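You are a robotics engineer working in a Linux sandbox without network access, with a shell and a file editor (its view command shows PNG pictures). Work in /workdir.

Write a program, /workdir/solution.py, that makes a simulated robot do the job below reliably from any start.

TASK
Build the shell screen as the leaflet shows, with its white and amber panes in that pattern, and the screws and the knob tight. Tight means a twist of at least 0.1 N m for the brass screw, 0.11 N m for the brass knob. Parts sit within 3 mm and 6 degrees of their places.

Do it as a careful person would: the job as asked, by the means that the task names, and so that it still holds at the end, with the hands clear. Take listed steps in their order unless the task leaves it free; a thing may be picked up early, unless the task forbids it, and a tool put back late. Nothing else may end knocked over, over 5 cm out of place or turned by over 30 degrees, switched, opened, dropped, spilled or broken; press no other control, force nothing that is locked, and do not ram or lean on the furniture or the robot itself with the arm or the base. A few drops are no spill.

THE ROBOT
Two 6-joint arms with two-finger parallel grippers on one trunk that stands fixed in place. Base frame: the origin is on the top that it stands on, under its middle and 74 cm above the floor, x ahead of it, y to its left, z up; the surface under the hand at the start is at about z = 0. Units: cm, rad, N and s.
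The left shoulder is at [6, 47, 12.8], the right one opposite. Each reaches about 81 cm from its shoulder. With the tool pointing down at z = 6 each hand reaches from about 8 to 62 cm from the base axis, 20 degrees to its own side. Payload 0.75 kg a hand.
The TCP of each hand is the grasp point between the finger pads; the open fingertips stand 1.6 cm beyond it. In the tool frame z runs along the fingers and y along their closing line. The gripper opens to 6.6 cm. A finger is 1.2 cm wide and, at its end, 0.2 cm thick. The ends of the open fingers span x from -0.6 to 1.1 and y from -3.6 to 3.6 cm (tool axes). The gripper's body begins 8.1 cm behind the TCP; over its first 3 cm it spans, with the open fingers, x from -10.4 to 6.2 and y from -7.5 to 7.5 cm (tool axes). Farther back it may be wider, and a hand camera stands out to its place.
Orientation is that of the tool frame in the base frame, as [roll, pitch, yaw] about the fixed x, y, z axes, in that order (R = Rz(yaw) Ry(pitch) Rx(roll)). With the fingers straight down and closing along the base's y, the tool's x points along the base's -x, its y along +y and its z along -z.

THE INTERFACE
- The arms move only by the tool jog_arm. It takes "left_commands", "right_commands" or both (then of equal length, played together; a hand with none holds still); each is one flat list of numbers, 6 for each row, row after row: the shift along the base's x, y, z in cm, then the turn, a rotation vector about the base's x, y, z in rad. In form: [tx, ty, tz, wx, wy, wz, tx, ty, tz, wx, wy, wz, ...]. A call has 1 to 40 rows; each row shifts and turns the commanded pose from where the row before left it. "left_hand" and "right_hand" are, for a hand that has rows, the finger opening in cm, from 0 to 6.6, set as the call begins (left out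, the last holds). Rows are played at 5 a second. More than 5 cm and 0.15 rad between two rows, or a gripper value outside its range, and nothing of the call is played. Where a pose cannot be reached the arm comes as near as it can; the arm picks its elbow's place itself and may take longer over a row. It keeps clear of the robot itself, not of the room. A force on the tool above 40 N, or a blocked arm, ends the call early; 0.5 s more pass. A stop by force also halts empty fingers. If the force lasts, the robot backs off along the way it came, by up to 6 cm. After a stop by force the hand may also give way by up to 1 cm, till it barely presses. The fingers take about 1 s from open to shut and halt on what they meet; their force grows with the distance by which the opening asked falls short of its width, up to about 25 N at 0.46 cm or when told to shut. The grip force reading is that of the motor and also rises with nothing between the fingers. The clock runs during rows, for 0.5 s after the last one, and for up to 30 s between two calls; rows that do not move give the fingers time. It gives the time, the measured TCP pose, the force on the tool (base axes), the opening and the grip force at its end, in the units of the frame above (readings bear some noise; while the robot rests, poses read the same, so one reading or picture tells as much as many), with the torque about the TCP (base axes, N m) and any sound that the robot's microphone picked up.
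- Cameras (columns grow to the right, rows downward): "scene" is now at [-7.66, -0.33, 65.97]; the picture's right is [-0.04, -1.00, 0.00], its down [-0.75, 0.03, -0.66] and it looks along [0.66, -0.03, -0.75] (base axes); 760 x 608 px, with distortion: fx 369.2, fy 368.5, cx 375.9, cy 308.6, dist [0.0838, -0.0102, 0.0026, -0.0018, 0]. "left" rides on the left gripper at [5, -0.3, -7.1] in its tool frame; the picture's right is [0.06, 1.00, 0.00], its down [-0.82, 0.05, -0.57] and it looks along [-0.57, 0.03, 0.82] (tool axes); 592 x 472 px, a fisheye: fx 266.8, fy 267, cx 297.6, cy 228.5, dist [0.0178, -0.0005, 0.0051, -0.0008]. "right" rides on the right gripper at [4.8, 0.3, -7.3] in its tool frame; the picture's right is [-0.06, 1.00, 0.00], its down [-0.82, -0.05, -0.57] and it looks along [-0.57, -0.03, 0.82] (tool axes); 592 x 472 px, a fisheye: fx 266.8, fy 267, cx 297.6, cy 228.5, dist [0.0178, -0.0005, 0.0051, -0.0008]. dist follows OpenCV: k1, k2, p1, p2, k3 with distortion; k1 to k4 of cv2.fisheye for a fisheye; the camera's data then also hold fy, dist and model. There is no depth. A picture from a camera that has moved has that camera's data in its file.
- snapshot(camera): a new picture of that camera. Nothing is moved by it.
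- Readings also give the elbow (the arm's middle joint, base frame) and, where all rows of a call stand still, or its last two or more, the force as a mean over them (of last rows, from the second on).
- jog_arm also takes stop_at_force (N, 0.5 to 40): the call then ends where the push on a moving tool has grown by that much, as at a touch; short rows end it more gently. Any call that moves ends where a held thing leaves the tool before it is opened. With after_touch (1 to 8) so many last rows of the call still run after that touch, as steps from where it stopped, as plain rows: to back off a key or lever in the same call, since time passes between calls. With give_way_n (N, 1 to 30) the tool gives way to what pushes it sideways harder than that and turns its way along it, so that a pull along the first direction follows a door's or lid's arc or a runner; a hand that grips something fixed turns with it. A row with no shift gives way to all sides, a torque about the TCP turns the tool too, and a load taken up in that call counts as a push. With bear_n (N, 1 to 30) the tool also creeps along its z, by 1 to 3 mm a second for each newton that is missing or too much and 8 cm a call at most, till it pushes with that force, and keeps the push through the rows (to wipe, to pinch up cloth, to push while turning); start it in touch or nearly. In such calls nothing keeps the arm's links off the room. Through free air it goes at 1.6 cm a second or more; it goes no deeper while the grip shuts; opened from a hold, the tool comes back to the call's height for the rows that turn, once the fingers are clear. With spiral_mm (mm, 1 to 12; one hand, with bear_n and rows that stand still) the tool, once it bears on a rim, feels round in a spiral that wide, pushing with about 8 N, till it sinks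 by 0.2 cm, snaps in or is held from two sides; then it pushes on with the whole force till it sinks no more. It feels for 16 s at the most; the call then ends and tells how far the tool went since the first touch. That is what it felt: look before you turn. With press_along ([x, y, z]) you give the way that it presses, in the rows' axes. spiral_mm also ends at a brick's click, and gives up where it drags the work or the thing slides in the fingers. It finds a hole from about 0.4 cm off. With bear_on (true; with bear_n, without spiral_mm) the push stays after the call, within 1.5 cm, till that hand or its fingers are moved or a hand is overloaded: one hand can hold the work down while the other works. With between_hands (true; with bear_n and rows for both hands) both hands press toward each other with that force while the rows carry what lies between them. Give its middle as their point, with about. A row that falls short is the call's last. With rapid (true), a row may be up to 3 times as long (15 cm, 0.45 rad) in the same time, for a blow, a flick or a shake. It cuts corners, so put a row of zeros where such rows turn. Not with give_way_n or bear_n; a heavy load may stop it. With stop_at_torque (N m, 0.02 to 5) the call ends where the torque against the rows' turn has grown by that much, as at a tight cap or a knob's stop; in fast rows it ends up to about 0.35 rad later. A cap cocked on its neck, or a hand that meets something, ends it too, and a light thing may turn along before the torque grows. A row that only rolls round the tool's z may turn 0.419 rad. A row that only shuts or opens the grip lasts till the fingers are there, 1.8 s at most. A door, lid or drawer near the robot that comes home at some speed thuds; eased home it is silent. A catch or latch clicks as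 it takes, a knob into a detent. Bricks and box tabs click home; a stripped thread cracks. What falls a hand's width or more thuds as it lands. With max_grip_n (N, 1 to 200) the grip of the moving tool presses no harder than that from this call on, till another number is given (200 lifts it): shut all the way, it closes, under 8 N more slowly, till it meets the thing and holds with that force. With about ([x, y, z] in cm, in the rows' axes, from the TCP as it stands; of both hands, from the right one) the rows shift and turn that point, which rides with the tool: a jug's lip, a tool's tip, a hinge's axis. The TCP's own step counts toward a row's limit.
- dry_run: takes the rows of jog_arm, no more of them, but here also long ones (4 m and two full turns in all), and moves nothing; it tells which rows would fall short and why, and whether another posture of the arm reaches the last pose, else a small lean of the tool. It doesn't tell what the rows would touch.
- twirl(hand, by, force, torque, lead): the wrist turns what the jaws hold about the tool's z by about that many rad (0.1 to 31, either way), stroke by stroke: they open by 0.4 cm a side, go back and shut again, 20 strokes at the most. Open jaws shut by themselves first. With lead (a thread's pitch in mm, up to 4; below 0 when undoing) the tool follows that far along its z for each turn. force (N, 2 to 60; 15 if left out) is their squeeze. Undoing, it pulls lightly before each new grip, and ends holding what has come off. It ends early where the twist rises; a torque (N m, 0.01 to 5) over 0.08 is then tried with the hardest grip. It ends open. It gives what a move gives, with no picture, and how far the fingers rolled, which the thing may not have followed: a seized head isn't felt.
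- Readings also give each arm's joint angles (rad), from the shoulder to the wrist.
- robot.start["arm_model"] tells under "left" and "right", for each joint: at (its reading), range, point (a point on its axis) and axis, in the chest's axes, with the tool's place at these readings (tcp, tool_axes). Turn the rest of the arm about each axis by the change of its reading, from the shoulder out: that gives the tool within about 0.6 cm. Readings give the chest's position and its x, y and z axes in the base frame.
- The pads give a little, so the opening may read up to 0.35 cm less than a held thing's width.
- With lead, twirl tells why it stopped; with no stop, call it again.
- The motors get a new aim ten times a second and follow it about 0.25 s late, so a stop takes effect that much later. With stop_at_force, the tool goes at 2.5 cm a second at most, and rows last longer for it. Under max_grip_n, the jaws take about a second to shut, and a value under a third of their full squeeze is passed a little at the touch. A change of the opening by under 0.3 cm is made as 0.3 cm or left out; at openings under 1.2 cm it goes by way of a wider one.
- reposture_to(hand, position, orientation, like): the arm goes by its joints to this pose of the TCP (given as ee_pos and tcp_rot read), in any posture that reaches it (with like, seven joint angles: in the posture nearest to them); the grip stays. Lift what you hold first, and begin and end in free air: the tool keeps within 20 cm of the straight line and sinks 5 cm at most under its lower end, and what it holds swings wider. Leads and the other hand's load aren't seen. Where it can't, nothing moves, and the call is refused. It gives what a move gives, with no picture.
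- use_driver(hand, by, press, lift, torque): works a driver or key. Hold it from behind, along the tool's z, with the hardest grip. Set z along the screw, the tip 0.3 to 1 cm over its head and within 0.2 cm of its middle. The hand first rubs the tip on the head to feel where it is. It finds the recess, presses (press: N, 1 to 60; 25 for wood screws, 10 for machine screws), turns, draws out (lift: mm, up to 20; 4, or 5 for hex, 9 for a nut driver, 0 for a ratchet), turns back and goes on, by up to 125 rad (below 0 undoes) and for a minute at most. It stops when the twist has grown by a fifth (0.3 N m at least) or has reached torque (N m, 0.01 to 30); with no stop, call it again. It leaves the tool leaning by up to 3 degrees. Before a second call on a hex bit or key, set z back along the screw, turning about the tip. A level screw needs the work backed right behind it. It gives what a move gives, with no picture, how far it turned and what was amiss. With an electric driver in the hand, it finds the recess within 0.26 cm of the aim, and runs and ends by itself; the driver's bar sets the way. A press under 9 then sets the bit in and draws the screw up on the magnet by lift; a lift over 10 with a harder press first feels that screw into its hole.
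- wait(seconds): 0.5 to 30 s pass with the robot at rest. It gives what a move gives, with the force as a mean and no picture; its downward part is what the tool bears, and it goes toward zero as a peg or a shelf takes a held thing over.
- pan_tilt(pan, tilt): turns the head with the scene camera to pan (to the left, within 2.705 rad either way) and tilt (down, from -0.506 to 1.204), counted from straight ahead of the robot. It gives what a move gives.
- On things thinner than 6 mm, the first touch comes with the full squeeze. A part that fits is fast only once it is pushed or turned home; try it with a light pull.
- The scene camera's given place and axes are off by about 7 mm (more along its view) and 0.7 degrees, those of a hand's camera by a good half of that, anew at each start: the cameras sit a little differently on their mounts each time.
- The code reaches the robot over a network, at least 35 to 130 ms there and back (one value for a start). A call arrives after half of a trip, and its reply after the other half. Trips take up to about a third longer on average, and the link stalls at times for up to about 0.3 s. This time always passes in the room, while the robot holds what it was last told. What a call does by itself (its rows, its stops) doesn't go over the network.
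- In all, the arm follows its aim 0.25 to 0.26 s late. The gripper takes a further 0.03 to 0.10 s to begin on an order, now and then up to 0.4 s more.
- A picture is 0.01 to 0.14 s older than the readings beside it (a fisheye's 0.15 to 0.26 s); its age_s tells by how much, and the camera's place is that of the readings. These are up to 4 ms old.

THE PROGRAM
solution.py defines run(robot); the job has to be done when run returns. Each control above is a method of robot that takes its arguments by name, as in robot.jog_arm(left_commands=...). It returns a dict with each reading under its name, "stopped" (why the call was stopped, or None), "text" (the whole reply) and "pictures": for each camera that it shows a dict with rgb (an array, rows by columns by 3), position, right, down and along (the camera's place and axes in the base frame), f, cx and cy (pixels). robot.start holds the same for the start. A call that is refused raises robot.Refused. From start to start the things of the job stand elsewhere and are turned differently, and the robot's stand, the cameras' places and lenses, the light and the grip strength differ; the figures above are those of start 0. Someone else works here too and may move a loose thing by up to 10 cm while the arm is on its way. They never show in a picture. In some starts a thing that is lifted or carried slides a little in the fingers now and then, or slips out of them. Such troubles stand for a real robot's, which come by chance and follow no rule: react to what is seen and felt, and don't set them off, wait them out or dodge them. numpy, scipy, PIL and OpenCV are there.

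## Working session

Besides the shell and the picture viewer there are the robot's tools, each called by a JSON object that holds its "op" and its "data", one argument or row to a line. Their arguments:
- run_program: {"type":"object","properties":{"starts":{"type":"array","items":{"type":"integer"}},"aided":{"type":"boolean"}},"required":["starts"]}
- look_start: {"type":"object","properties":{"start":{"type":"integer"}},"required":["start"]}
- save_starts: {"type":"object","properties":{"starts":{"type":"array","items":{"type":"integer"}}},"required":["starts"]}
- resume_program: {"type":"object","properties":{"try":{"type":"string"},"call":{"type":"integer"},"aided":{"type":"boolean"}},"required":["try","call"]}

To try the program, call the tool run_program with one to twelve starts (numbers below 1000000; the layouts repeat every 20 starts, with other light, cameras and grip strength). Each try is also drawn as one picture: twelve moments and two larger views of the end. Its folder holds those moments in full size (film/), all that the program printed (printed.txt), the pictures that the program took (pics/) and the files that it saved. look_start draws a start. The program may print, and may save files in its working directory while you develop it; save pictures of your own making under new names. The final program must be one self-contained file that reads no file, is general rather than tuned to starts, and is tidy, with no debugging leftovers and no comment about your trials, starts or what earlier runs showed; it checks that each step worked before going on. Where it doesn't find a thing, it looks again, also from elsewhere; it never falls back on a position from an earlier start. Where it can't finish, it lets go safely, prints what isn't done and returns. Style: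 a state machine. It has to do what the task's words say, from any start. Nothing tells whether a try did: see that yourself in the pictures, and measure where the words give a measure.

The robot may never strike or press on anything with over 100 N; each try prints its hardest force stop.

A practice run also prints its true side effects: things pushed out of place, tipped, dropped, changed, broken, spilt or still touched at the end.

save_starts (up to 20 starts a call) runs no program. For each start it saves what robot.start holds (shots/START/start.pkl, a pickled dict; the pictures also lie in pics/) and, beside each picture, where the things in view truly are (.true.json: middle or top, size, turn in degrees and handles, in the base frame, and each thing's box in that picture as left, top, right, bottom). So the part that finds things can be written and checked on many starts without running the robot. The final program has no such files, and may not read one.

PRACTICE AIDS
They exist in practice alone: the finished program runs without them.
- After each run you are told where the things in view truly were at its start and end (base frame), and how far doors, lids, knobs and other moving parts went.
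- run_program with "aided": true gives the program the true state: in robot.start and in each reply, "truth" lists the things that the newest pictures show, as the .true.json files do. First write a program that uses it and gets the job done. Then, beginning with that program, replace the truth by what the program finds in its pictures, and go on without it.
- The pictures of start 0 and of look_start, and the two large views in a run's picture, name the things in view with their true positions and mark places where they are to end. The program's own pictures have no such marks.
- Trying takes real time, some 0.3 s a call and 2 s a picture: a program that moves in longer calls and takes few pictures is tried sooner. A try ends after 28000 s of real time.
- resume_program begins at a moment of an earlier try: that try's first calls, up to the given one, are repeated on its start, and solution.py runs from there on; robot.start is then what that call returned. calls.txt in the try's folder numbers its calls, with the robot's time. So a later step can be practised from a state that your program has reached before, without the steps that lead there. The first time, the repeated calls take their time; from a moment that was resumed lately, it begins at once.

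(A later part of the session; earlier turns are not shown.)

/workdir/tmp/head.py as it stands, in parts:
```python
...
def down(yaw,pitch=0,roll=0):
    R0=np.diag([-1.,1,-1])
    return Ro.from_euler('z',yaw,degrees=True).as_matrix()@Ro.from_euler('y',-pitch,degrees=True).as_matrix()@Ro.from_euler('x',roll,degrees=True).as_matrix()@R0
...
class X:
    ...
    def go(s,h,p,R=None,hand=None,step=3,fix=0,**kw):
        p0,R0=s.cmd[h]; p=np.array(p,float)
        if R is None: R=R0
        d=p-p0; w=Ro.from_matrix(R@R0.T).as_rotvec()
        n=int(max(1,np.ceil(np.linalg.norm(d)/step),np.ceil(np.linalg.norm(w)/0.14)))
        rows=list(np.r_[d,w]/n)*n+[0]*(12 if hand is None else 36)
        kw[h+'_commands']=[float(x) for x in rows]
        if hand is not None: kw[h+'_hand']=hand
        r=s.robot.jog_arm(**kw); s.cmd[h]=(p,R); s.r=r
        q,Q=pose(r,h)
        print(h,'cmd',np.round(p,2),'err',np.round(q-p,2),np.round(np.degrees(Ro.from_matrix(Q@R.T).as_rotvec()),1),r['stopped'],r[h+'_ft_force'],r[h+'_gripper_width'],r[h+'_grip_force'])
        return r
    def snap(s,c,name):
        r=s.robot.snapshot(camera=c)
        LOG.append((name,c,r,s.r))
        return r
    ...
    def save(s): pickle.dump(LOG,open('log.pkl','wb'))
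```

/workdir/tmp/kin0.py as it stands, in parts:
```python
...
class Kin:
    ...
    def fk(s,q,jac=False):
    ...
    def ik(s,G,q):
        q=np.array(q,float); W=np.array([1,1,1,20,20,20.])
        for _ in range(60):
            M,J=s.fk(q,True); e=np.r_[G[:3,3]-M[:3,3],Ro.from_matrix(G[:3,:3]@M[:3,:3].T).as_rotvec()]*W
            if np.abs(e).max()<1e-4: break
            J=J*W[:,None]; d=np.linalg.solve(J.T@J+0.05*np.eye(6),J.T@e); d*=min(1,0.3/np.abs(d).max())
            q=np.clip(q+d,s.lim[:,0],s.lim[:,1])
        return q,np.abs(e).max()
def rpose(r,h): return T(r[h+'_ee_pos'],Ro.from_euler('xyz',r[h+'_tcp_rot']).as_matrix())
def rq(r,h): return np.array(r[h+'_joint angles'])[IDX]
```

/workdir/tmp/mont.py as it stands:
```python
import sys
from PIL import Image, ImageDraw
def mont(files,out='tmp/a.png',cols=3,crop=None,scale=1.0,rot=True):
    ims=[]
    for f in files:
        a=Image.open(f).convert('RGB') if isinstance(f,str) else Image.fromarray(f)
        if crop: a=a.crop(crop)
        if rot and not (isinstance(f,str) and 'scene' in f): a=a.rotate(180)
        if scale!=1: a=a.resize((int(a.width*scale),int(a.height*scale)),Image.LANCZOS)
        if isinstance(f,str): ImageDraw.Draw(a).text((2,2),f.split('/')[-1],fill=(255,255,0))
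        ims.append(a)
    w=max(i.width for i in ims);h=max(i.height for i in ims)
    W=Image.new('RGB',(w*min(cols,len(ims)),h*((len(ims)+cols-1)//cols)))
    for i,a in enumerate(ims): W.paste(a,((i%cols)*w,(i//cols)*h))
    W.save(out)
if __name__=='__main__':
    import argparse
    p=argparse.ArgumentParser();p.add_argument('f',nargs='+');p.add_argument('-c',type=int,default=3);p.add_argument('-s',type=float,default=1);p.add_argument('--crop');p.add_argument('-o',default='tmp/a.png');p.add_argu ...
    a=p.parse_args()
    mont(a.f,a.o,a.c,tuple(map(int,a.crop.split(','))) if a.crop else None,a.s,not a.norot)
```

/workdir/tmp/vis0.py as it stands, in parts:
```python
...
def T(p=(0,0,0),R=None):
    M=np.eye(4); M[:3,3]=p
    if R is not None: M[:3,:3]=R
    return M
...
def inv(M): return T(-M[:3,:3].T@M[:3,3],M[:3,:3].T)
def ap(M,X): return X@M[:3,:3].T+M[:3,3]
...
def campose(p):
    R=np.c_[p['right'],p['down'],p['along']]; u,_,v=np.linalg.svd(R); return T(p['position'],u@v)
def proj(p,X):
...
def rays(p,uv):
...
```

```bash
cd /workdir; cat tmp/head.py > solution.py; cat >> solution.py <<'EOF'
def run(robot):
    x=X(robot)
    F=np.array([34.3,2.7,0]); u=np.array([np.cos(np.radians(-4)),np.sin(np.radians(-4)),0]); v=np.array([-u[1],u[0],0]); Z=np.array([0,0,1.])
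    def at(p,yaw,pitch,name,h='right'):
        x.go(h,p,down(yaw,pitch)); x.snap(h,name)
    x.go('right',[25,-30,23],down(0))
    E=F-10.7*u
    at(E+21*Z,-4,0,'pre','left')
    x.go('left',E+14.5*Z,hand=4,step=1); x.snap('left','at')
    x.go('left',E+14.5*Z,hand=0); x.snap('left','grip')
    x.go('left',[12,2,14.5],down(0),step=.6); x.snap('left','drag1')
    x.go('left',[12,6,14.5],down(0),step=.6); x.snap('left','drag2')
    x.go('left',[12,6,14.5],down(-30),step=.6); x.snap('left','drag3')
    x.go('left',[12,6,14.5],down(-30),hand=6.6)
    x.go('left',[12,6,22],down(-30)); r=x.snap('left','after')
    t=[t for t in r['truth'] if t['name']=='screen frame'][0]; print(t)
    F=np.r_[t['centre'][:2],0]; a=t['yaw']; u=np.array([np.cos(np.radians(a)),np.sin(np.radians(a)),0]); v=np.array([-u[1],u[0],0])
    # step response
    x.go('left',F+21*Z,down(a))
    x.snap('left','s0')
    rng=np.random.default_rng(0); S=[]
    p=F+21*Z
    for ax in range(3):
        for d in [0.1]*8+[-0.1]*16+[0.1]*8:
            p=p+np.eye(3)[ax]*d*(1.5 if ax==2 else 1)
            r=x.go('left',p); S.append((x.cmd['left'],{k:v for k,v in r.items() if k!='truth'}))
    for i in range(14):
        p=F+21*Z+rng.normal(size=3)*0.8
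        r=x.go('left',p,down(a+rng.normal()*2,rng.normal()*2,rng.normal()*2)); S.append((x.cmd['left'],{k:v for k,v in r.items() if k!='truth'})); x.snap('left',f'j{i}')
    pickle.dump(S,open('steps.pkl','wb'))
    x.go('left',[25,33,25],down(0))
    at(F-12*v+22*Z,90+a,15,'f_side_hi')
    at(F-16*v+14*Z,90+a,45,'f_side')
    at(F-8*v+6*Z+6*u,90+a,35,'f_low')
    at(F-14*v+14*Z+12*u,130+a,30,'f_diag')
    at(F-14*v+20*Z+8*u,90+a,10,'x')
    at(F-3*v+19.5*Z+10*u,90+a,10,'e_top')
    at(F-2*v+19*Z+4*u,30+a,0,'e_in')
    at(F-4*v+20*Z,90+a,0,'x')
    at(F-3*v+7*Z,90+a,-10,'f_mort')
    x.go('right',F-3*v+20*Z,down(90+a))
    at([30,-24,18],82,-20,'r_top')
    at([30,-30,9],82,0,'r_side')
    x.go('right',[22,-24,12],down(0))
    at([20,-20,4],-8,20,'r_end')
    at([30,-28,12],-8,-25,'b_top')
    at([28,-28,4.5],-13,0,'b_near')
    at([41,-34,6],-8,-25,'s_top')
    x.go('right',[25,-35,25],down(0))
    x.snap('scene','scene')
    x.save()
EOF
sed -i "s/^        print(h,'cmd'/        if np.linalg.norm(d)>.3 or hand is not None: print(h,'cmd'/" solution.py
```

```text
(no output)
```

{"op": "run_program", "data": {
  "starts": [0],
  "aided": true
}}

```text
start 0: the program ran to its end; ended at 211 s after 177 calls; force stops 0; side effects: none; picture: runs/005_start0/film.png
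truly, at the start (base frame, cm): screen frame middle [34.3, 2.7, 8.4], turned -4.0 degrees; white pane middle [24.2, 33.4, 3.4], turned -100.0 degrees; amber pane middle [36.1, 31.3, 3.4], turned -100.0 degrees; white pane middle [28.2, 32.7, 3.4], turned -100.0 degrees; amber pane middle [40.0, 30.6, 3.4], turned -100.0 degrees; white pane middle [32.1, 32.0, 3.4], turned -100.0 degrees; amber pane middle [43.9, 29.9, 3.4], turned -100.0 degrees; grooved post middle [26.2, 21.9, 8.3], turned -100.0 degrees; grooved post middle [38.0, 19.8, 8.3], turned -100.0 degrees; cross bar middle [35.1, -28.7, 1.2], turned -94.0 degrees; cross bar middle [30.3, -28.1, 1.2], turned -103.0 degrees; cross bar middle [25.6, -27.4, 1.2], turned -96.0 degrees; top rail middle [34.0, -21.7, 1.9], turned -8.0 degrees; brass screw middle [41.7, -35.8, 1.4], turned -98.0 degrees; brass screw middle [41.3, -39.3, 1.4], turned -98.0 degrees; brass knob middle [42.0, -29.6, 1.8], turned -98.0 degrees
truly, at the end (base frame, cm): screen frame middle [23.2, 4.0, 8.4], turned -9.0 degrees; white pane middle [24.2, 33.4, 3.4], turned -100.0 degrees; amber pane middle [36.1, 31.3, 3.4], turned -100.0 degrees; white pane middle [28.2, 32.7, 3.4], turned -100.0 degrees; amber pane middle [40.0, 30.6, 3.4], turned -100.0 degrees; white pane middle [32.1, 32.0, 3.4], turned -100.0 degrees; amber pane middle [43.9, 29.9, 3.4], turned -100.0 degrees; grooved post middle [26.2, 21.9, 8.3], turned -100.0 degrees; grooved post middle [38.0, 19.8, 8.3], turned -100.0 degrees; cross bar middle [35.1, -28.7, 1.2], turned -94.0 degrees; cross bar middle [30.3, -28.1, 1.2], turned -103.0 degrees; cross bar middle [25.6, -27.4, 1.2], turned -96.0 degrees; top rail middle [34.0, -21.7, 1.9], turned -8.0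 degrees; brass screw middle [41.7, -35.8, 1.4], turned -98.0 degrees; brass screw middle [41.3, -39.3, 1.4], turned -98.0 degrees; brass knob middle [42.0, -29.6, 1.8], turned -98.0 degrees
1.29] err [ 0.06 -0.23 -1.  ] [1.6 0.1 0.2] None [6.2, -16.7, 5.4] 6.57 0.0
left cmd [22.17  4.32 21.34] err [ 0.27 -0.14 -1.07] [1.2 0.  0.1] None [7.1, -15.6, 4.7] 6.57 0.2
left cmd [22.85  3.06 22.39] err [0.04 0.29 0.35] [-0.4 -0.1  0.4] None [-4.6, 15.5, -7.3] 6.57 0.0
left cmd [24.47  5.06 21.51] err [-0.28 -0.3  -0.37] [0.6 0.5 0. ] None [3.9, -11.0, 4.8] 6.57 0.0
left cmd [24.    3.51 22.46] err [-0.13  0.19  0.37] [-0.3 -0.6 -0.3] None [-5.6, 16.4, -7.8] 6.57 0.1
left cmd [23.24  5.6  21.15] err [-0.25 -0.06 -0.88] [ 1.2  0.4 -0.3] None [6.3, -14.5, 4.7] 6.57 0.0
left cmd [25. 33. 25.] err [ 0.22 -0.2   0.34] [-0.8  0.  -0.1] None [4.4, -6.3, 4.0] 6.57 0.1
right cmd [21.32 -7.85 22.  ] err [ 0.2 -0.4  0.3] [-0.1  0.9  0.1] None [-1.8, -6.1, -0.1] 6.59 0.0
right cmd [ 20.7 -11.8  14. ] err [-0.03  0.08 -0.21] [-0.7  1.3  0.8] None [3.5, 8.6, -0.5] 6.59 0.0
right cmd [27.87 -4.84  6.  ] err [-0.42 -0.56  0.17] [0.2 1.  0.6] None [-5.8, -7.8, 0.0] 6.59 0.0
right cmd [ 32.86 -11.7   14.  ] err [-0.32 -0.25  0.29] [-0.6  1.6  0.2] None [-9.3, -5.9, -2.0] 6.59 0.0
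right cmd [ 28.91 -11.08  20.  ] err [ 0.13 -0.16 -1.16] [-1.2  2.2  0. ] None [0.3, -1.2, -6.6] 6.59 0.1
right cmd [32.61 -0.53 19.5 ] err [-0.08 -0.31 -0.01] [-0.   1.1  0.1] None [-7.9, -15.4, -7.2] 6.59 0.1
right cmd [26.84  1.4  19.  ] err [ 0.13 -0.19  0.2 ] [ 0.3 -0.1  0.2] None [-8.0, -18.7, -6.7] 6.59 0.0
right cmd [22.57  0.05 20.  ] err [ 0.25  0.18 -1.5 ] [-1.9  1.6 -0.7] None [7.6, 18.3, 4.1] 6.59 0.0
right cmd [22.73  1.04  7.  ] err [ 0.39 -0.25  0.74] [ 0.8  0.9 -0.4] None [1.9, 2.1, 4.7] 6.59 0.0
right cmd [22.73  1.04 20.  ] err [ 0.04 -0.24 -1.97] [-2.3  1.7 -0.3] None [1.0, 3.4, -4.3] 6.59 0.1
right cmd [ 30. -24.  18.] err [ 0.48  0.3  -0.33] [-0.4  1.9 -0.2] None [8.7, 8.9, 1.3] 6.59 0.1
right cmd [ 30. -30.   9.] err [-0.14 -0.03  0.  ] [-0.4  1.9  0.1] None [9.1, 6.5, 0.1] 6.59 0.0
right cmd [ 22. -24.  12.] err [-0.24 -0.52 -0.28] [-0.7  0.6  0.3] None [2.8, 0.9, -5.9] 6.59 0.1
right cmd [ 20. -20.   4.] err [-0.08 -0.2   0.96] [ 0.6 -0.7  0.1] None [-0.1, 1.9, 5.3] 6.59 0.1
right cmd [ 30. -28.  12.] err [-0.22 -0.48  0.42] [ 0.3 -0.5 -0.3] None [-8.1, -3.8, -1.5] 6.59 0.0
right cmd [ 28.  -28.    4.5] err [-0.01 -0.47 -0.01] [-0.4  0.6 -0.2] None [7.2, 5.9, -2.3] 6.59 0.1
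right cmd [ 41. -34.   6.] err [-0.33 -0.19  0.33] [ 0.2 -0.3 -0.3] None [-10.8, -2.9, -0.2] 6.59 0.0
right cmd [ 25. -35.  25.] err [0.11 0.13 0.02] [ 0.1  0.7 -0. ] None [3.4, 1.1, -2.5] 6.59 0.1
```

```bash
head -12 /workdir/runs/005_start0/printed.txt
```

```text
right cmd [ 25. -30.  23.] err [-0.04  0.06  0.05] [-0.1  0.5 -0.2] None [5.7, 5.4, 4.4] 6.59 0.0
left cmd [23.63  3.45 21.  ] err [-0.11  0.3   0.34] [ 0.3 -0.2  0. ] None [-4.2, 13.3, -4.3] 6.59 0.1
left cmd [23.63  3.45 14.5 ] err [-0.05  0.14  0.22] [-0.2 -0.4  0. ] None [0.9, -6.5, 3.0] 3.99 0.1
left cmd [23.63  3.45 14.5 ] err [-0.03  0.16  0.2 ] [-0.1 -0.4  0.4] None [-0.8, 0.2, 4.1] 1.6 25.4
left cmd [12.   2.  14.5] err [ 1.11  0.27 -0.07] [ 0.6 -1.6  0.8] None [7.9, -11.6, 6.8] 1.57 25.1
left cmd [12.   6.  14.5] err [ 0.35 -0.17  0.1 ] [-0.3 -1.3 -0.2] None [5.1, -15.0, 6.7] 1.57 25.6
left cmd [12.   6.  14.5] err [0.02 0.08 0.07] [-0.1  0.   0. ] None [0.9, -6.9, 2.1] 6.57 0.1
left cmd [12.  6. 22.] err [ 0.03  0.04 -1.01] [ 1.3  0.2 -0. ] None [0.9, 2.6, -7.1] 6.57 0.0
{'name': 'screen frame', 'centre': [23.2, 4.0, 8.4], 'size': [25.0, 10.0, 16.8], 'yaw': -9.0, 'tilt': 0, 'foot_top_z': [0.0, 16.8]}
left cmd [23.2  4.  21. ] err [-0.11  0.31  0.47] [-0.5 -0.4 -0.4] None [-5.5, 13.0, -6.7] 6.57 0.1
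left cmd [23.3   3.89 21.51] err [-0.15  0.31  0.35] [-0.2 -0.6 -0.3] None [-6.9, 14.0, -7.1] 6.57 0.1
left cmd [24.24  4.76 20.44] err [ 0.06 -0.03 -0.63] [ 0.7 -0.   0.2] None [5.5, -14.0, 4.7] 6.57 0.1
```

```bash
cd /workdir
cd tmp; python3 -c "
from kin0 import *
np.set_printoptions(precision=2,suppress=True,linewidth=170)
st=pickle.load(open('../shots/0/start.pkl','rb'))
K=Kin(st,'left')
S=pickle.load(open('../runs/005_start0/steps.pkl','rb'))
p0=S[0][0][0]
for i,((p,R),r) in enumerate(S):
    M=rpose(r,'left'); q,_=K.ik(M,rq(r,'left')); qc,_=K.ik(T(p,R),q)
    _,J=K.fk(q,True); J=J.copy(); J[:3]/=100
    tau=J.T@np.r_[r['left_mean force'],r['left_torque']]
    if i%2==0 or i>95: print(i,p-p0,M[:3,3]-p0,'e mrad',np.round((qc-q)*1e3).astype(int),'tau',tau)
"
```

```text
0 [0. 0. 0.] [-0.19  0.3   0.49] e mrad [ -3  21 -16   4   5   5] tau [ 0.31  0.89  3.03  0.16  2.1  -0.05]
2 [0.2 0.  0. ] [-0.08  0.25  0.39] e mrad [ -5  19 -17   3   6  -1] tau [0.17 1.08 3.21 0.11 2.19 0.04]
4 [0.4 0.  0. ] [0.18 0.16 0.35] e mrad [ -5  17 -14   4   8  -2] tau [0.25 1.66 4.45 0.15 2.76 0.03]
6 [0.6 0.  0. ] [0.37 0.11 0.3 ] e mrad [ -5  15 -14   4   9  -4] tau [0.07 1.68 4.47 0.06 2.75 0.02]
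8 [0.6 0.  0. ] [0.56 0.16 0.35] e mrad [ -1  14 -10   4   6   1] tau [-0.04  0.75  2.75  0.05  1.9   0.03]
10 [0.4 0.  0. ] [0.49 0.14 0.31] e mrad [ 1 10 -5  5  4  3] tau [-0.23 -1.58 -2.41 -0.09 -1.09  0.03]
12 [0.2 0.  0. ] [0.27 0.1  0.2 ] e mrad [ 0  8 -5  4  4  2] tau [-0.07 -1.51 -2.65 -0.03 -1.32 -0.03]
14 [0. 0. 0.] [ 0.12  0.16 -0.06] e mrad [ 2  3 -7  4  2  4] tau [-0.14 -1.31 -2.97 -0.1  -1.71 -0.04]
16 [-0.2  0.   0. ] [-0.08  0.12 -0.08] e mrad [ 1  2 -5  4  2  3] tau [-0.24 -0.82 -1.74 -0.12 -1.01 -0.04]
18 [-0.4  0.   0. ] [-0.24  0.07 -0.13] e mrad [ 2 -1 -3  4  2  4] tau [-0.17 -0.2  -1.01 -0.06 -0.81  0.01]
20 [-0.6  0.   0. ] [-0.36  0.11 -0.2 ] e mrad [ 4 -3 -3  5  1  5] tau [-0.23 -1.21 -3.23 -0.09 -2.   -0.01]
22 [-0.8  0.   0. ] [-0.65  0.05 -0.4 ] e mrad [ 1 -7 -3  5  1  3] tau [-0.25 -1.3  -3.46 -0.05 -2.04 -0.02]
24 [-0.8  0.   0. ] [-0.71  0.03 -0.41] e mrad [ 0 -6 -4  5  1  2] tau [-0.08  0.67  0.38 -0.04 -0.15 -0.05]
26 [-0.6  0.   0. ] [-0.7   0.04 -0.34] e mrad [-4 -2 -8  4  3 -2] tau [ 0.14  1.12  1.23  0.05  0.26 -0.01]
28 [-0.4  0.   0. ] [-0.58  0.05 -0.3 ] e mrad [-5 -1 -9  4  2 -3] tau [0.31 2.03 3.47 0.16 1.63 0.01]
30 [-0.2  0.   0. ] [-0.4   0.07 -0.12] e mrad [ -5   5 -11   4   5  -4] tau [0.13 1.84 3.76 0.09 2.05 0.02]
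32 [-0.1  0.1  0. ] [-0.3   0.11 -0.08] e mrad [-6  2 -6  4  2 -4] tau [ 0.23 -1.18 -2.68  0.12 -1.55  0.01]
34 [-0.1  0.3  0. ] [-0.17  0.23 -0.21] e mrad [-4 -5  1  6 -1 -2] tau [ 0.24 -1.07 -3.13  0.09 -1.97 -0.01]
36 [-0.1  0.5  0. ] [-0.14  0.4  -0.51] e mrad [ -3 -13   3   4  -3  -1] tau [ 0.07 -1.15 -3.82  0.06 -2.43  0.04]
38 [-0.1  0.7  0. ] [-0.09  0.52 -0.79] e mrad [ -3 -19   3   5  -1  -2] tau [ 0.38 -1.04 -4.16  0.17 -2.78  0.01]
40 [-0.1  0.7  0. ] [-0.12  0.6  -0.88] e mrad [ -3 -18  -3   4   0  -1] tau [-0.05 -0.41 -3.21 -0.02 -2.33  0.01]
42 [-0.1  0.5  0. ] [-0.11  0.57 -0.83] e mrad [ -2  -9 -13   5   5   0] tau [-0.01  1.79  1.68 -0.01  0.28  0.  ]
44 [-0.1  0.3  0. ] [-0.08  0.51 -0.67] e mrad [  0  -1 -21   5   9   2] tau [-0.09  2.3   3.1  -0.07  1.2   0.  ]
46 [-0.1  0.1  0. ] [-0.04  0.32 -0.17] e mrad [  0   6 -14   6   6   2] tau [-0.23  1.96  3.9  -0.09  2.06 -0.01]
48 [-0.1 -0.1  0. ] [-0.1   0.18  0.19] e mrad [  0  14 -15   5   6   2] tau [-0.38  1.5   4.12 -0.17  2.54  0.  ]
50 [-0.1 -0.3  0. ] [-0.06  0.05  0.28] e mrad [  2  17 -17   4   7   4] tau [-0.16  1.64  4.44 -0.07  2.73 -0.01]
52 [-0.1 -0.5  0. ] [ 0.   -0.15  0.24] e mrad [  3  15 -16   5   5   5] tau [-0.27  1.71  4.49 -0.09  2.81 -0.02]
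54 [-0.1 -0.7  0. ] [-0.11 -0.33  0.23] e mrad [  0  18 -20   5   7   2] tau [-0.33  1.76  4.5  -0.12  2.84 -0.04]
56 [-0.1 -0.7  0. ] [-0.06 -0.5   0.3 ] e mrad [ 0 12 -9  6  5  2] tau [-0.18  0.44  2.   -0.06  1.5   0.  ]
58 [-0.1 -0.5  0. ] [-0.06 -0.48  0.24] e mrad [-1  5  1  4  1  1] tau [ 0.22 -1.11 -1.61  0.15 -0.75  0.03]
60 [-0.1 -0.3  0. ] [-0.13 -0.28 -0.2 ] e mrad [-3 -2 -4  5  1 -1] tau [ 0.23 -1.6  -3.37  0.12 -1.89 -0.02]
62 [-0.1 -0.1  0. ] [-0.11 -0.22 -0.38] e mrad [ -3 -11   4   5  -2  -2] tau [ 0.46 -0.83 -2.76  0.2  -1.84  0.01]
64 [-0.1  -0.    0.15] [-0.1  -0.16 -0.43] e mrad [ -3 -14   2   5   0  -1] tau [ 0.1   0.23 -0.96  0.01 -1.15  0.01]
66 [-0.1  -0.    0.45] [-0.14 -0.03 -0.31] e mrad [ -3 -10 -10   5   5  -3] tau [0.11 2.24 2.72 0.05 0.9  0.02]
68 [-0.1  -0.    0.75] [-0.16  0.02 -0.05] e mrad [ -3  -8 -15   5   8  -3] tau [ 0.08  2.17  2.51  0.03  0.77 -0.01]
70 [-0.1  -0.    1.05] [-0.14  0.    0.49] e mrad [-3 -7 -7  5  2 -3] tau [-0.08  2.35  3.21 -0.04  1.3   0.  ]
72 [-0.1  -0.    1.05] [-0.14 -0.01  0.74] e mrad [-3 -8  2  5 -6 -3] tau [ 0.06 -0.35 -1.57  0.06 -1.01  0.02]
74 [-0.1  -0.    0.75] [-0.11 -0.01  0.36] e mrad [-2 -8  0  5 -3 -2] tau [-0.05 -1.1  -3.58 -0.05 -2.35  0.02]
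76 [-0.1  -0.    0.45] [-0.13 -0.03  0.03] e mrad [-3 -9  0  5 -3 -3] tau [-0.05 -1.22 -3.64 -0.02 -2.33 -0.  ]
78 [-0.1  -0.    0.15] [-0.11 -0.07 -0.24] e mrad [-3 -9  0  5 -1 -3] tau [ 0.14 -1.42 -3.57  0.08 -2.15  0.09]
80 [-0.1  -0.   -0.15] [-0.06 -0.11 -0.34] e mrad [-3 -9  8  6 -5 -3] tau [ 0.21 -1.28 -3.37  0.1  -2.02  0.02]
82 [-0.1  -0.   -0.45] [-0.1  -0.03 -0.91] e mrad [ -2 -10  -1   5  -2  -2] tau [ 0.05 -1.17 -3.7   0.05 -2.35  0.03]
84 [-0.1  -0.   -0.75] [-0.08  0.   -1.23] e mrad [ -2 -10  -1   5  -2  -2] tau [ 0.14 -1.25 -3.68  0.05 -2.27  0.04]
86 [-0.1  -0.   -1.05] [-0.09 -0.01 -1.57] e mrad [-2 -9 -3  5  1 -1] tau [ 0.18 -1.18 -3.72  0.07 -2.33 -0.01]
88 [-0.1  -0.   -1.05] [-0.1   0.01 -1.71] e mrad [ -2  -8 -10   5   6  -1] tau [-0.11 -0.4  -2.35 -0.03 -1.72 -0.  ]
90 [-0.1  -0.   -0.75] [-0.13  0.12 -1.67] e mrad [ -2  -7 -19   6  10  -2] tau [-0.05  1.88  1.95 -0.02  0.41  0.03]
92 [-0.1  -0.   -0.45] [-0.16  0.15 -1.22] e mrad [ -2  -4 -19   5   8  -2] tau [0.06 2.23 2.86 0.03 1.01 0.01]
94 [-0.1  -0.   -0.15] [-0.14  0.17 -0.89] e mrad [ -1  -4 -19   5   7   0] tau [0.06 2.26 2.76 0.04 0.91 0.04]
96 [ 0.   -0.11  0.51] [-0.15  0.2   0.86] e mrad [ -4  19 -18   9   7   2] tau [0.23 1.58 4.31 0.01 2.72 0.01]
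97 [ 0.94  0.76 -0.56] [ 1.    0.73 -1.19] e mrad [-1 -9 -7  5  6 -4] tau [ 0.26 -0.97 -3.6   0.1  -2.33  0.06]
98 [-1.96 -0.18 -1.  ] [-1.62 -0.19 -1.85] e mrad [  3 -22   6   8  -6   6] tau [-0.18 -0.68 -4.2  -0.09 -2.95 -0.02]
99 [ 0.23  0.83 -0.1 ] [ 0.17  0.97 -1.26] e mrad [ -1  -8 -27   3  14   8] tau [ 0.15  2.25  2.22  0.06  0.42 -0.02]
100 [ 0.62  0.08 -0.59] [ 0.48  0.42 -0.4 ] e mrad [  0  17 -20   0   6  -1] tau [0.08 1.36 3.8  0.03 2.4  0.03]
101 [-0.91 -0.17 -0.13] [-0.82 -0.14 -0.55] e mrad [ 2 -4 -9  0  6  6] tau [-0.16 -1.23 -3.09 -0.02 -1.91 -0.04]
102 [-0.62 -0.1   0.63] [-0.72  0.01  0.8 ] e mrad [ -2  14 -15   3  11   3] tau [ 0.14  1.7   4.29 -0.02  2.71  0.06]
103 [0.98 0.63 0.21] [ 1.06  0.44 -0.79] e mrad [  0 -22   0   0   1   2] tau [ 0.29 -1.03 -4.07  0.06 -2.96  0.02]
104 [1.34 1.05 0.29] [ 1.4   0.82 -0.71] e mrad [ -5 -29  11   9  -9  -7] tau [ 0.19 -0.85 -4.43 -0.02 -3.2   0.03]
105 [-1.13  0.32  0.34] [-0.86  0.18 -0.73] e mrad [  1 -23  -1   7   3   1] tau [-0.34 -0.78 -4.25 -0.15 -3.01 -0.02]
106 [-0.45 -0.94  1.39] [-0.41 -0.65  1.74] e mrad [  3  15 -12  -1   4  -3] tau [-0.27  1.61  4.18 -0.01  2.7   0.02]
107 [1.17 1.06 0.51] [0.89 0.76 0.14] e mrad [ -6 -16  12  -4  -9  -7] tau [ 0.28 -1.33 -3.52  0.18 -2.19  0.03]
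108 [ 0.7  -0.49  1.46] [ 0.57 -0.3   1.83] e mrad [ -4  16 -13   8   6   1] tau [-0.19  1.59  4.23 -0.17  2.9  -0.02]
109 [-0.06  1.6   0.15] [-0.31  1.54 -0.73] e mrad [ -6 -14  -8   2   0  -1] tau [ 0.14 -0.46 -4.    0.04 -2.85 -0.01]
```

```bash
cd /workdir; python3 -c "
import pickle,sys
sys.path.insert(0,'tmp')
from mont import mont
from PIL import Image
L=pickle.load(open('runs/005_start0/log.pkl','rb'))
for n,c,r,s in L: Image.fromarray(r['pictures'][c]['rgb']).save(f'tmp/{n}.png')
mont(['tmp/%s.png'%n for n in 'drag2 s0 f_side_hi f_side f_low f_diag e_top e_in f_mort r_top r_end b_top'.split()],cols=4,scale=.8)
"
```

```text
(no output)
```

View /workdir/tmp/a.png

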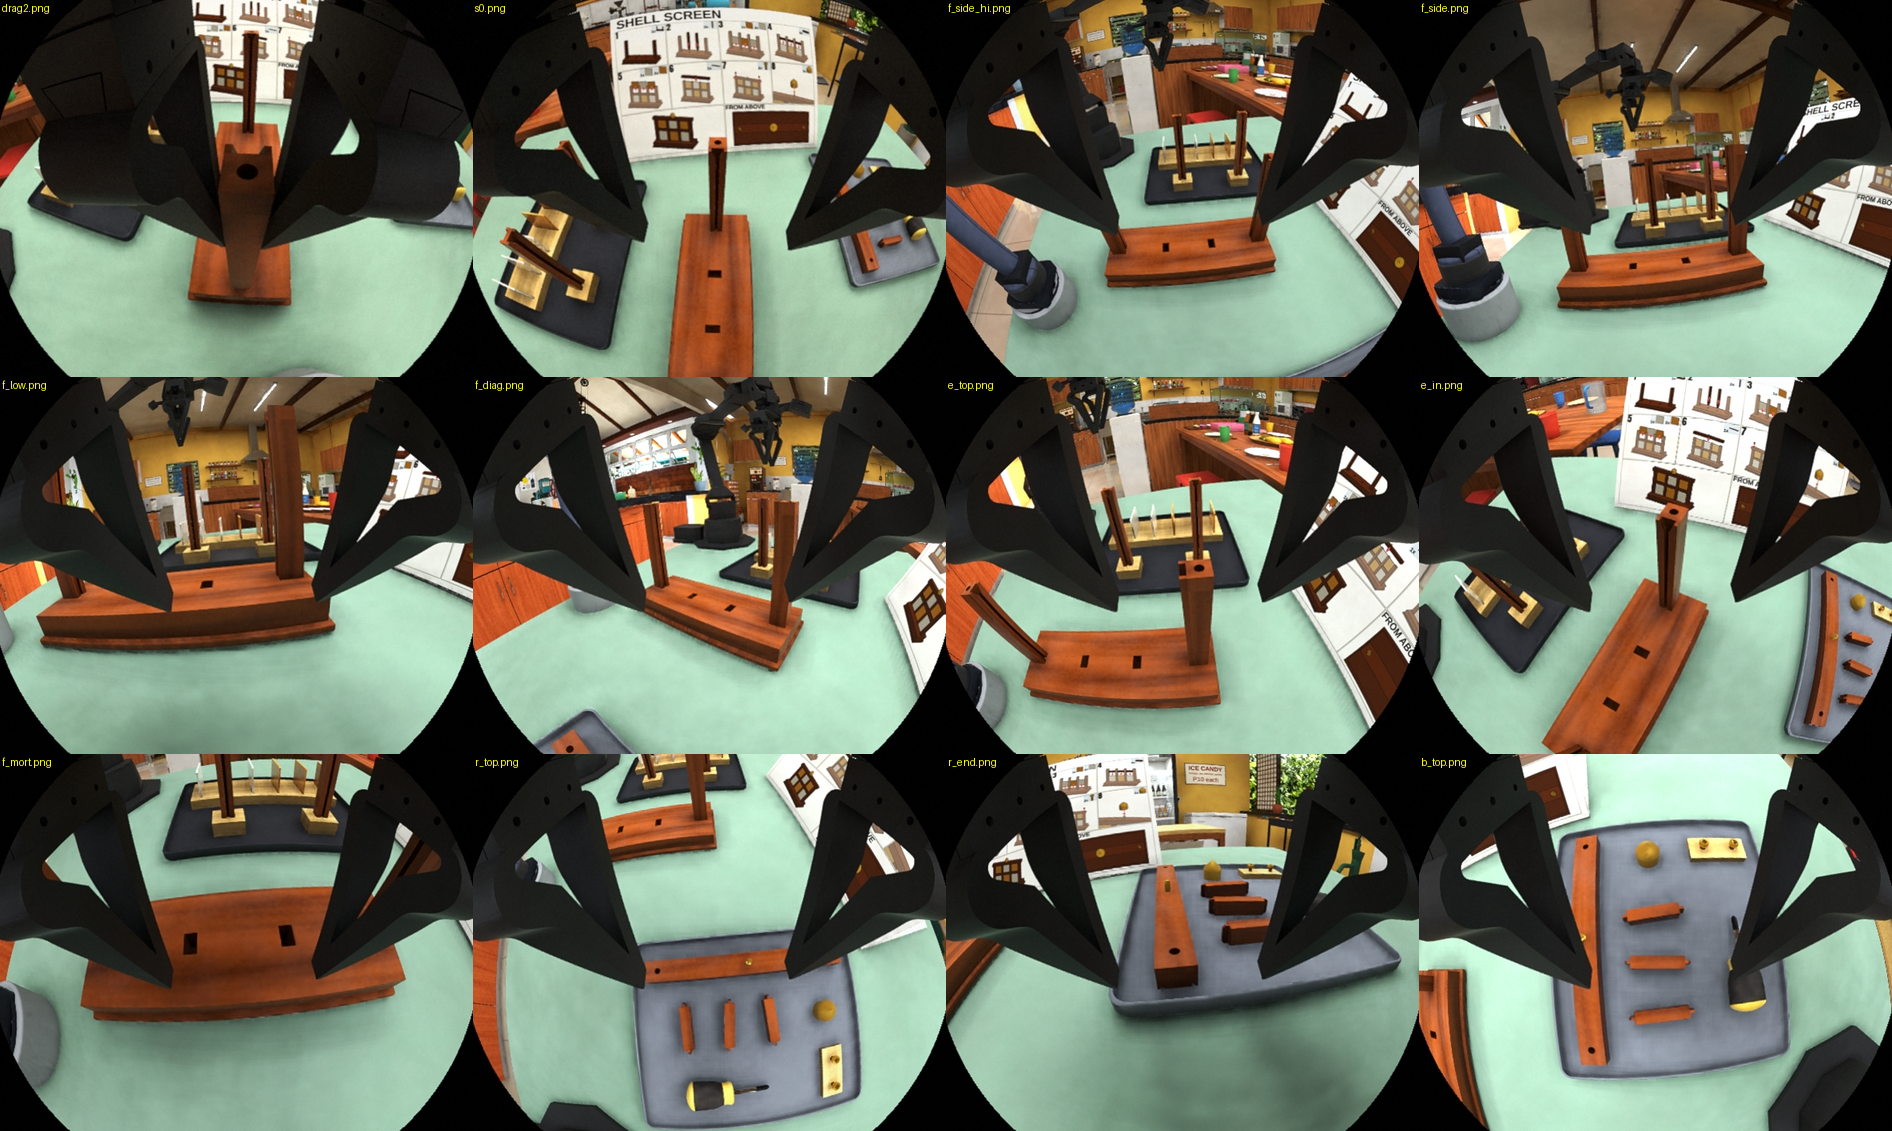

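```bash
cd /workdir; python3 -c "
import cv2,numpy as np
out=[]
for n in ['open6.6','open2.5']:
    im=cv2.imread(f'tmp/{n}.png'); im=(255*(im/255.)**0.45).astype(np.uint8)
    im=cv2.resize(im[140:472,0:592],None,fx=3,fy=3,interpolation=cv2.INTER_CUBIC)[:,:1776]
    im=im[:, 888:1776]
    for x in range(300,592,20):
        X=int((x+.5)*3-888); cv2.line(im,(X,0),(X,8),(255,0,0),1); cv2.putText(im,str(x),(X-12,20),0,.4,(255,0,0))
    for y in range(140,472,20):
        Y=int((y-140+.5)*3); cv2.line(im,(0,Y),(8,Y),(255,0,0),1); cv2.putText(im,str(y),(10,Y+4),0,.4,(255,0,0))
    out.append(im)
cv2.imwrite('tmp/a.png',np.hstack(out))
"
```

```text
(no output)
```

View /workdir/tmp/a.png

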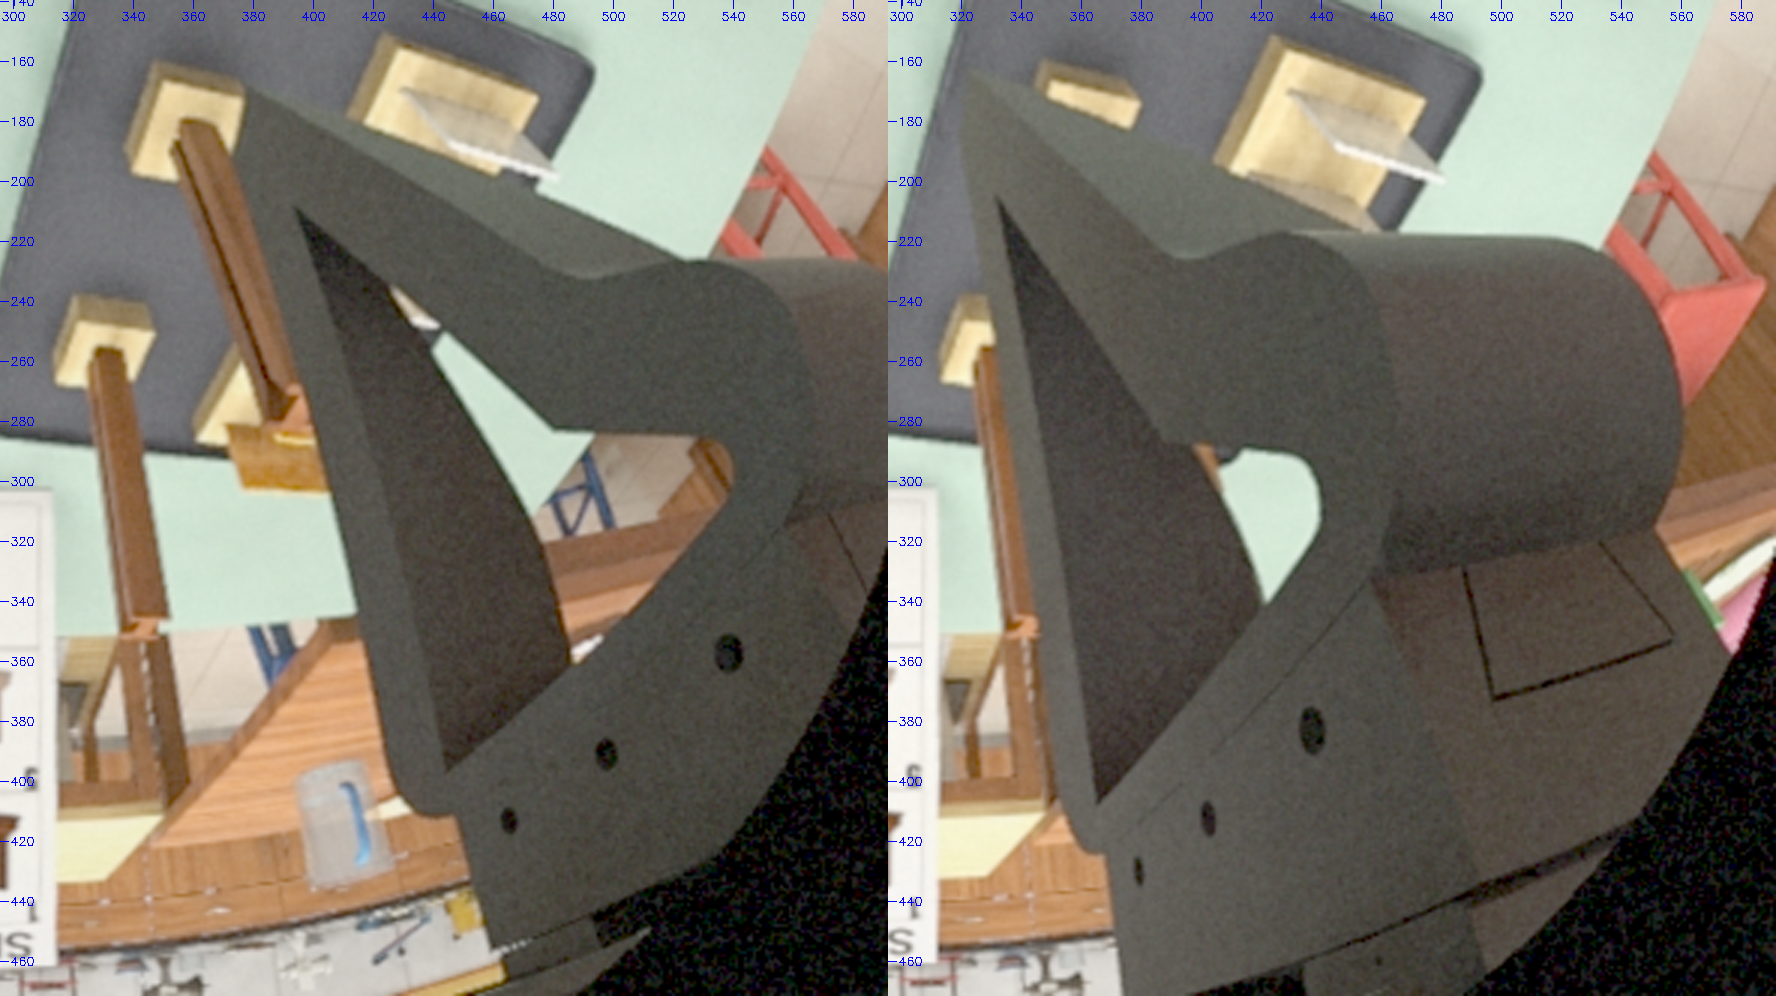

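```bash
cd /workdir/tmp; python3 -c "
from kin0 import *
np.set_printoptions(precision=2,suppress=True,linewidth=170)
L={n:(r['pictures'][c],s) for n,c,r,s in pickle.load(open('../runs/003_start0/log.pkl','rb'))}
pic,s=L['open6.6']; C=inv(rpose(s,'left'))@campose(pic); print(C)
pts={'A':((377.5,168),(323.5,162)),'B':((375,193),(320.5,188)),'C':((425,395),(350,405)),'D':((447,412),(369,424)),'W1':((393.5,207),(331.5,204)),'W2':((444,398),(365,408)),'W3':((480,283),(387,287)),'h1':((465,413),(379,430)),'h2':((498,391),(402.5,413)),'h3':((538.5,357),(437,383)),'bulge top':((530,226),(432,216.5)),'bulge':((567,278),(464,280)),'notch':((490,232.5),(394,226))}
for k,uv in pts.items():
    f=lambda X:np.concatenate([proj(pic,ap(inv(C),X+[0,w/2,0]))-u for w,u in zip((6.59,2.5),uv)])
    r=least_squares(f,np.zeros(3)); print(k,r.x,r.fun)
"
```

```text
[[ 0.06 -0.82 -0.57  4.97]
 [ 1.    0.05  0.04 -0.24]
 [-0.   -0.58  0.82 -7.17]
 [ 0.    0.    0.    1.  ]]
A [ 1.56 -0.34  1.88] [ 0.07 -0.68 -0.05  0.66]
B [ 0.75 -0.41  1.39] [ 0.05 -0.58 -0.03  0.56]
C [-1.53  0.16 -5.16] [ 0.12  0.7  -0.04 -0.66]
D [-1.21  0.47 -5.79] [-0.11 -0.46  0.04  0.43]
W1 [ 0.98 -0.2  -0.07] [-0.04  0.57  0.03 -0.55]
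W2 [-1.    0.35 -5.45] [-0.15 -0.75  0.06  0.69]
W3 [ 1.82  0.2  -4.25] [ 0.03  0.62 -0.   -0.54]
h1 [-0.42  0.4  -6.11] [ 0.02  0.09 -0.01 -0.08]
h2 [ 0.8   0.4  -6.12] [ 0.03  0.08 -0.01 -0.07]
h3 [ 1.98  0.42 -6.1 ] [ 0.06  0.17 -0.02 -0.14]
bulge top [ 3.36  0.37 -4.46] [ 0.07 -0.71 -0.04  0.57]
bulge [ 3.27  0.32 -5.56] [-0.29 -2.97  0.09  2.19]
notch [ 2.77  0.17 -3.86] [ 0.03 -0.51 -0.02  0.44]
```

```bash
cd /workdir/tmp; cat > geo.py <<'EOF'
from kin0 import *
from scipy.spatial import ConvexHull
from scipy.ndimage import gaussian_filter1d
WOOD,DARK,BRASS,WHITE,AMBER,PINE=range(1,7)
def box(x0,x1,y0,y1,z0,z1,m=WOOD): return np.array(list(itertools.product((x0,x1),(y0,y1),(z0,z1))),float),m
def rod(x,y,prof,m,n=16):
    a=np.arange(n)*2*np.pi/n
    return np.concatenate([np.c_[x+r*np.cos(a),y+r*np.sin(a),np.full(n,z)] for r,z in prof]),m
class Shape:
    def __init__(s,pieces,step=0.08):
        s.pieces=[];P=[];D=[];N=[];E=[]
        for V,m in pieces:
            H=ConvexHull(V); eq=H.equations
            s.pieces.append((eq[np.unique(np.round(eq,5),axis=0,return_index=True)[1]],m))
            for i,nb in enumerate(H.neighbors):
                for j in nb[nb>i]:
                    if eq[i,:3]@eq[j,:3]>0.9999: continue
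                    a,b=V[np.intersect1d(H.simplices[i],H.simplices[j])]; l=np.linalg.norm(b-a)
                    if l<0.05: continue
                    n=max(1,int(round(l/step))); t=(np.arange(n)+.5)/n
                    P.append(a+t[:,None]*(b-a)); D.append(np.tile((b-a)/l,(n,1))); N.append(np.tile([eq[i,:3],eq[j,:3]],(n,1,1))); E.append(np.full(n,len(E)))
        s.P,s.D,s.N,s.E=map(np.concatenate,(P,D,N,E))
def cast(scene,R):
    """nearest hit of rays R from the camera: depth, body, material, normal (camera frame), normal's z (body frame)"""
    n=len(R); t=np.full(n,np.inf); B=np.full(n,-1); M=np.zeros(n,int); N=np.zeros((n,3)); Z=np.zeros(n)
    for b,(sh,Tb) in enumerate(scene):
        o=inv(Tb)[:3,3]; d=R@Tb[:3,:3]
        for eq,m in sh.pieces:
            den=d@eq[:,:3].T; den[np.abs(den)<1e-9]=1e-9
            tt=-(eq[:,:3]@o+eq[:,3])/den
            tin=np.where(den<0,tt,-np.inf); k=tin.argmax(1); t0=tin[np.arange(n),k]
            hit=(t0<np.where(den>0,tt,np.inf).min(1))&(t0>0)&(t0<t-1e-6)
            t[hit]=t0[hit]; B[hit]=b; M[hit]=m; N[hit]=eq[k[hit],:3]@Tb[:3,:3].T; Z[hit]=eq[k[hit],2]
    return t,B,M,N,Z
def edges(pic,scene,mask=None,gap=2.5,clear=2.0):
    """visible edge points of scene[0]"""
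    sh,Tb=scene[0]; o=inv(Tb)[:3,3]
    face=np.einsum('nij,nj->ni',sh.N,o-sh.P)>0
    smooth=np.einsum('ni,ni->n',sh.N[:,0],sh.N[:,1])>0.8
    X=ap(Tb,sh.P); ok=face.any(1)&~(smooth&face.all(1))&(X[:,2]>0.3*np.linalg.norm(X,axis=1))
    idx=np.flatnonzero(ok); X=X[idx]; u=proj(pic,X); h,w=pic['rgb'].shape[:2]
    ok=(u[:,0]>5)&(u[:,0]<w-6)&(u[:,1]>5)&(u[:,1]<h-6)
    if mask is not None: ok[ok]=~mask[u[ok,1].round().astype(int),u[ok,0].round().astype(int)]
    idx,X,u=idx[ok],X[ok],u[ok]
    tg=(proj(pic,X+0.01*sh.D[idx]@Tb[:3,:3].T)-u); ln=np.linalg.norm(tg,axis=1)+1e-9; tg/=ln[:,None]
    cs=np.floor(np.cumsum(np.minimum(ln*8,gap))/gap); k=np.diff(cs,prepend=-1)>0
    idx,X,u,tg=idx[k],X[k],u[k],tg[k]; nr=np.c_[-tg[:,1],tg[:,0]]
    offs=np.array([-0.05,0.05,-clear,clear])
    t,B,M,N,Z=[a.reshape((4,len(u))+a.shape[1:]) for a in cast(scene,rays(pic,(u+offs[:,None,None]*nr).reshape(-1,2)))]
    r=np.linalg.norm(X,axis=1); near=(np.abs(t[:2]-r)<0.08)&(B[:2]==0)
    def same(a,b): return (M[a]==M[b])&((M[a]==0)|(np.einsum('ni,ni->n',N[a],N[b])>0.8))
    tf=np.where(np.isfinite(t),t,1e3)
    ok=near.any(0)&(np.minimum(tf[0],tf[1])>r-0.08)&(~same(0,1)|(np.abs(tf[0]-tf[1])>1.0))
    free=same(0,2)&same(1,3)
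    return dict(P=sh.P[idx][ok],D=sh.D[idx][ok],E=sh.E[idx][ok],u=u[ok],n=nr[ok],M=M[:2].T[ok],Z=Z[:2].T[ok],free=free[ok],idx=idx[ok])
def samp(img,u):
    sh=u.shape[:-1]; u=u.reshape(-1,2).astype(np.float32); pad=-len(u)%512
    u=np.r_[u,np.zeros((pad,2),np.float32)].reshape(-1,512,2)
    o=cv2.remap(img,u,None,cv2.INTER_LINEAR,borderMode=cv2.BORDER_REPLICATE)
    o=o.reshape((-1,)+img.shape[2:]); return o[:len(o)-pad].reshape(sh+img.shape[2:])
def jac(pic,Tb,P):
    X=ap(Tb,P); u=proj(pic,X)
    dU=np.stack([(proj(pic,X+1e-3*Tb[:3,i])-u)/1e-3 for i in range(3)],-1)
    return u,np.concatenate([dU,np.cross(P[:,None,:],dU)],-1)
def adj(M):
    A=np.zeros((6,6)); R=M[:3,:3]; A[:3,:3]=A[3:,3:]=R; A[:3,3:]=np.cross(M[:3,3],R.T).T; return A
def overlay(pic,us,sc=2,cols=((0,255,255),(255,0,255),(255,255,0),(0,0,255)),gamma=.75):
    im=cv2.resize((255*(pic['rgb']/255.)**gamma).astype(np.uint8),None,fx=sc,fy=sc,interpolation=cv2.INTER_CUBIC)
    for u,c in zip(us,itertools.cycle(cols)):
        for x,y in u:
            X,Y=int(round((x+.5)*sc-.5)),int(round((y+.5)*sc-.5))
            if 0<=Y<im.shape[0]-1 and 0<=X<im.shape[1]-1: im[Y:Y+1+(sc>2),X:X+1+(sc>2)]=c
    return im
EOF
cat > fing.py <<'EOF'
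from geo import *
import sys
np.set_printoptions(precision=2,suppress=True,linewidth=170)
# silhouette polyline of one finger (x, y beyond half the opening, z), near side first
V0=np.array([[3.4,2.4,-4.6],[3.4,.6,-4.5],[2.7,1.2,-2.6],[2.1,.55,-.4],[1.56,-.25,1.88],[1.56,-.34,1.88],[.75,-.41,1.39],[-1.53,.16,-5.16],[-1.45,.3,-5.6],[-1.21,.47,-5.79],[-1.21,.47,-7]])
L={n:(r['pictures'][c],s) for n,c,r,s in pickle.load(open('../runs/003_start0/log.pkl','rb'))}
out=[]
for n in ['open6.6','open4','open1.6','open0']:
    pic,s=L[n]; C=inv(rpose(s,'left'))@campose(pic); w=s['left_gripper_width']; us=[]
    for sg in(1,-1):
        V=(V0+[0,w/2,0])*[1,sg,1]
        if sg<0: V=V+[0,-0.6,0]*np.array([0,0,0])
        X=np.concatenate([np.linspace(a,b,15) for a,b in zip(V,V[1:])]); us.append(proj(pic,ap(inv(C),X)))
    out.append(overlay(pic,us,gamma=.5)[260:,:][:,::1])
im=np.vstack([np.hstack(out[:2]),np.hstack(out[2:])]); cv2.imwrite('a.png',cv2.resize(im,None,fx=.8,fy=.8,interpolation=cv2.INTER_AREA)[...,::-1])
EOF
python3 fing.py
```

```text
(no output)
```

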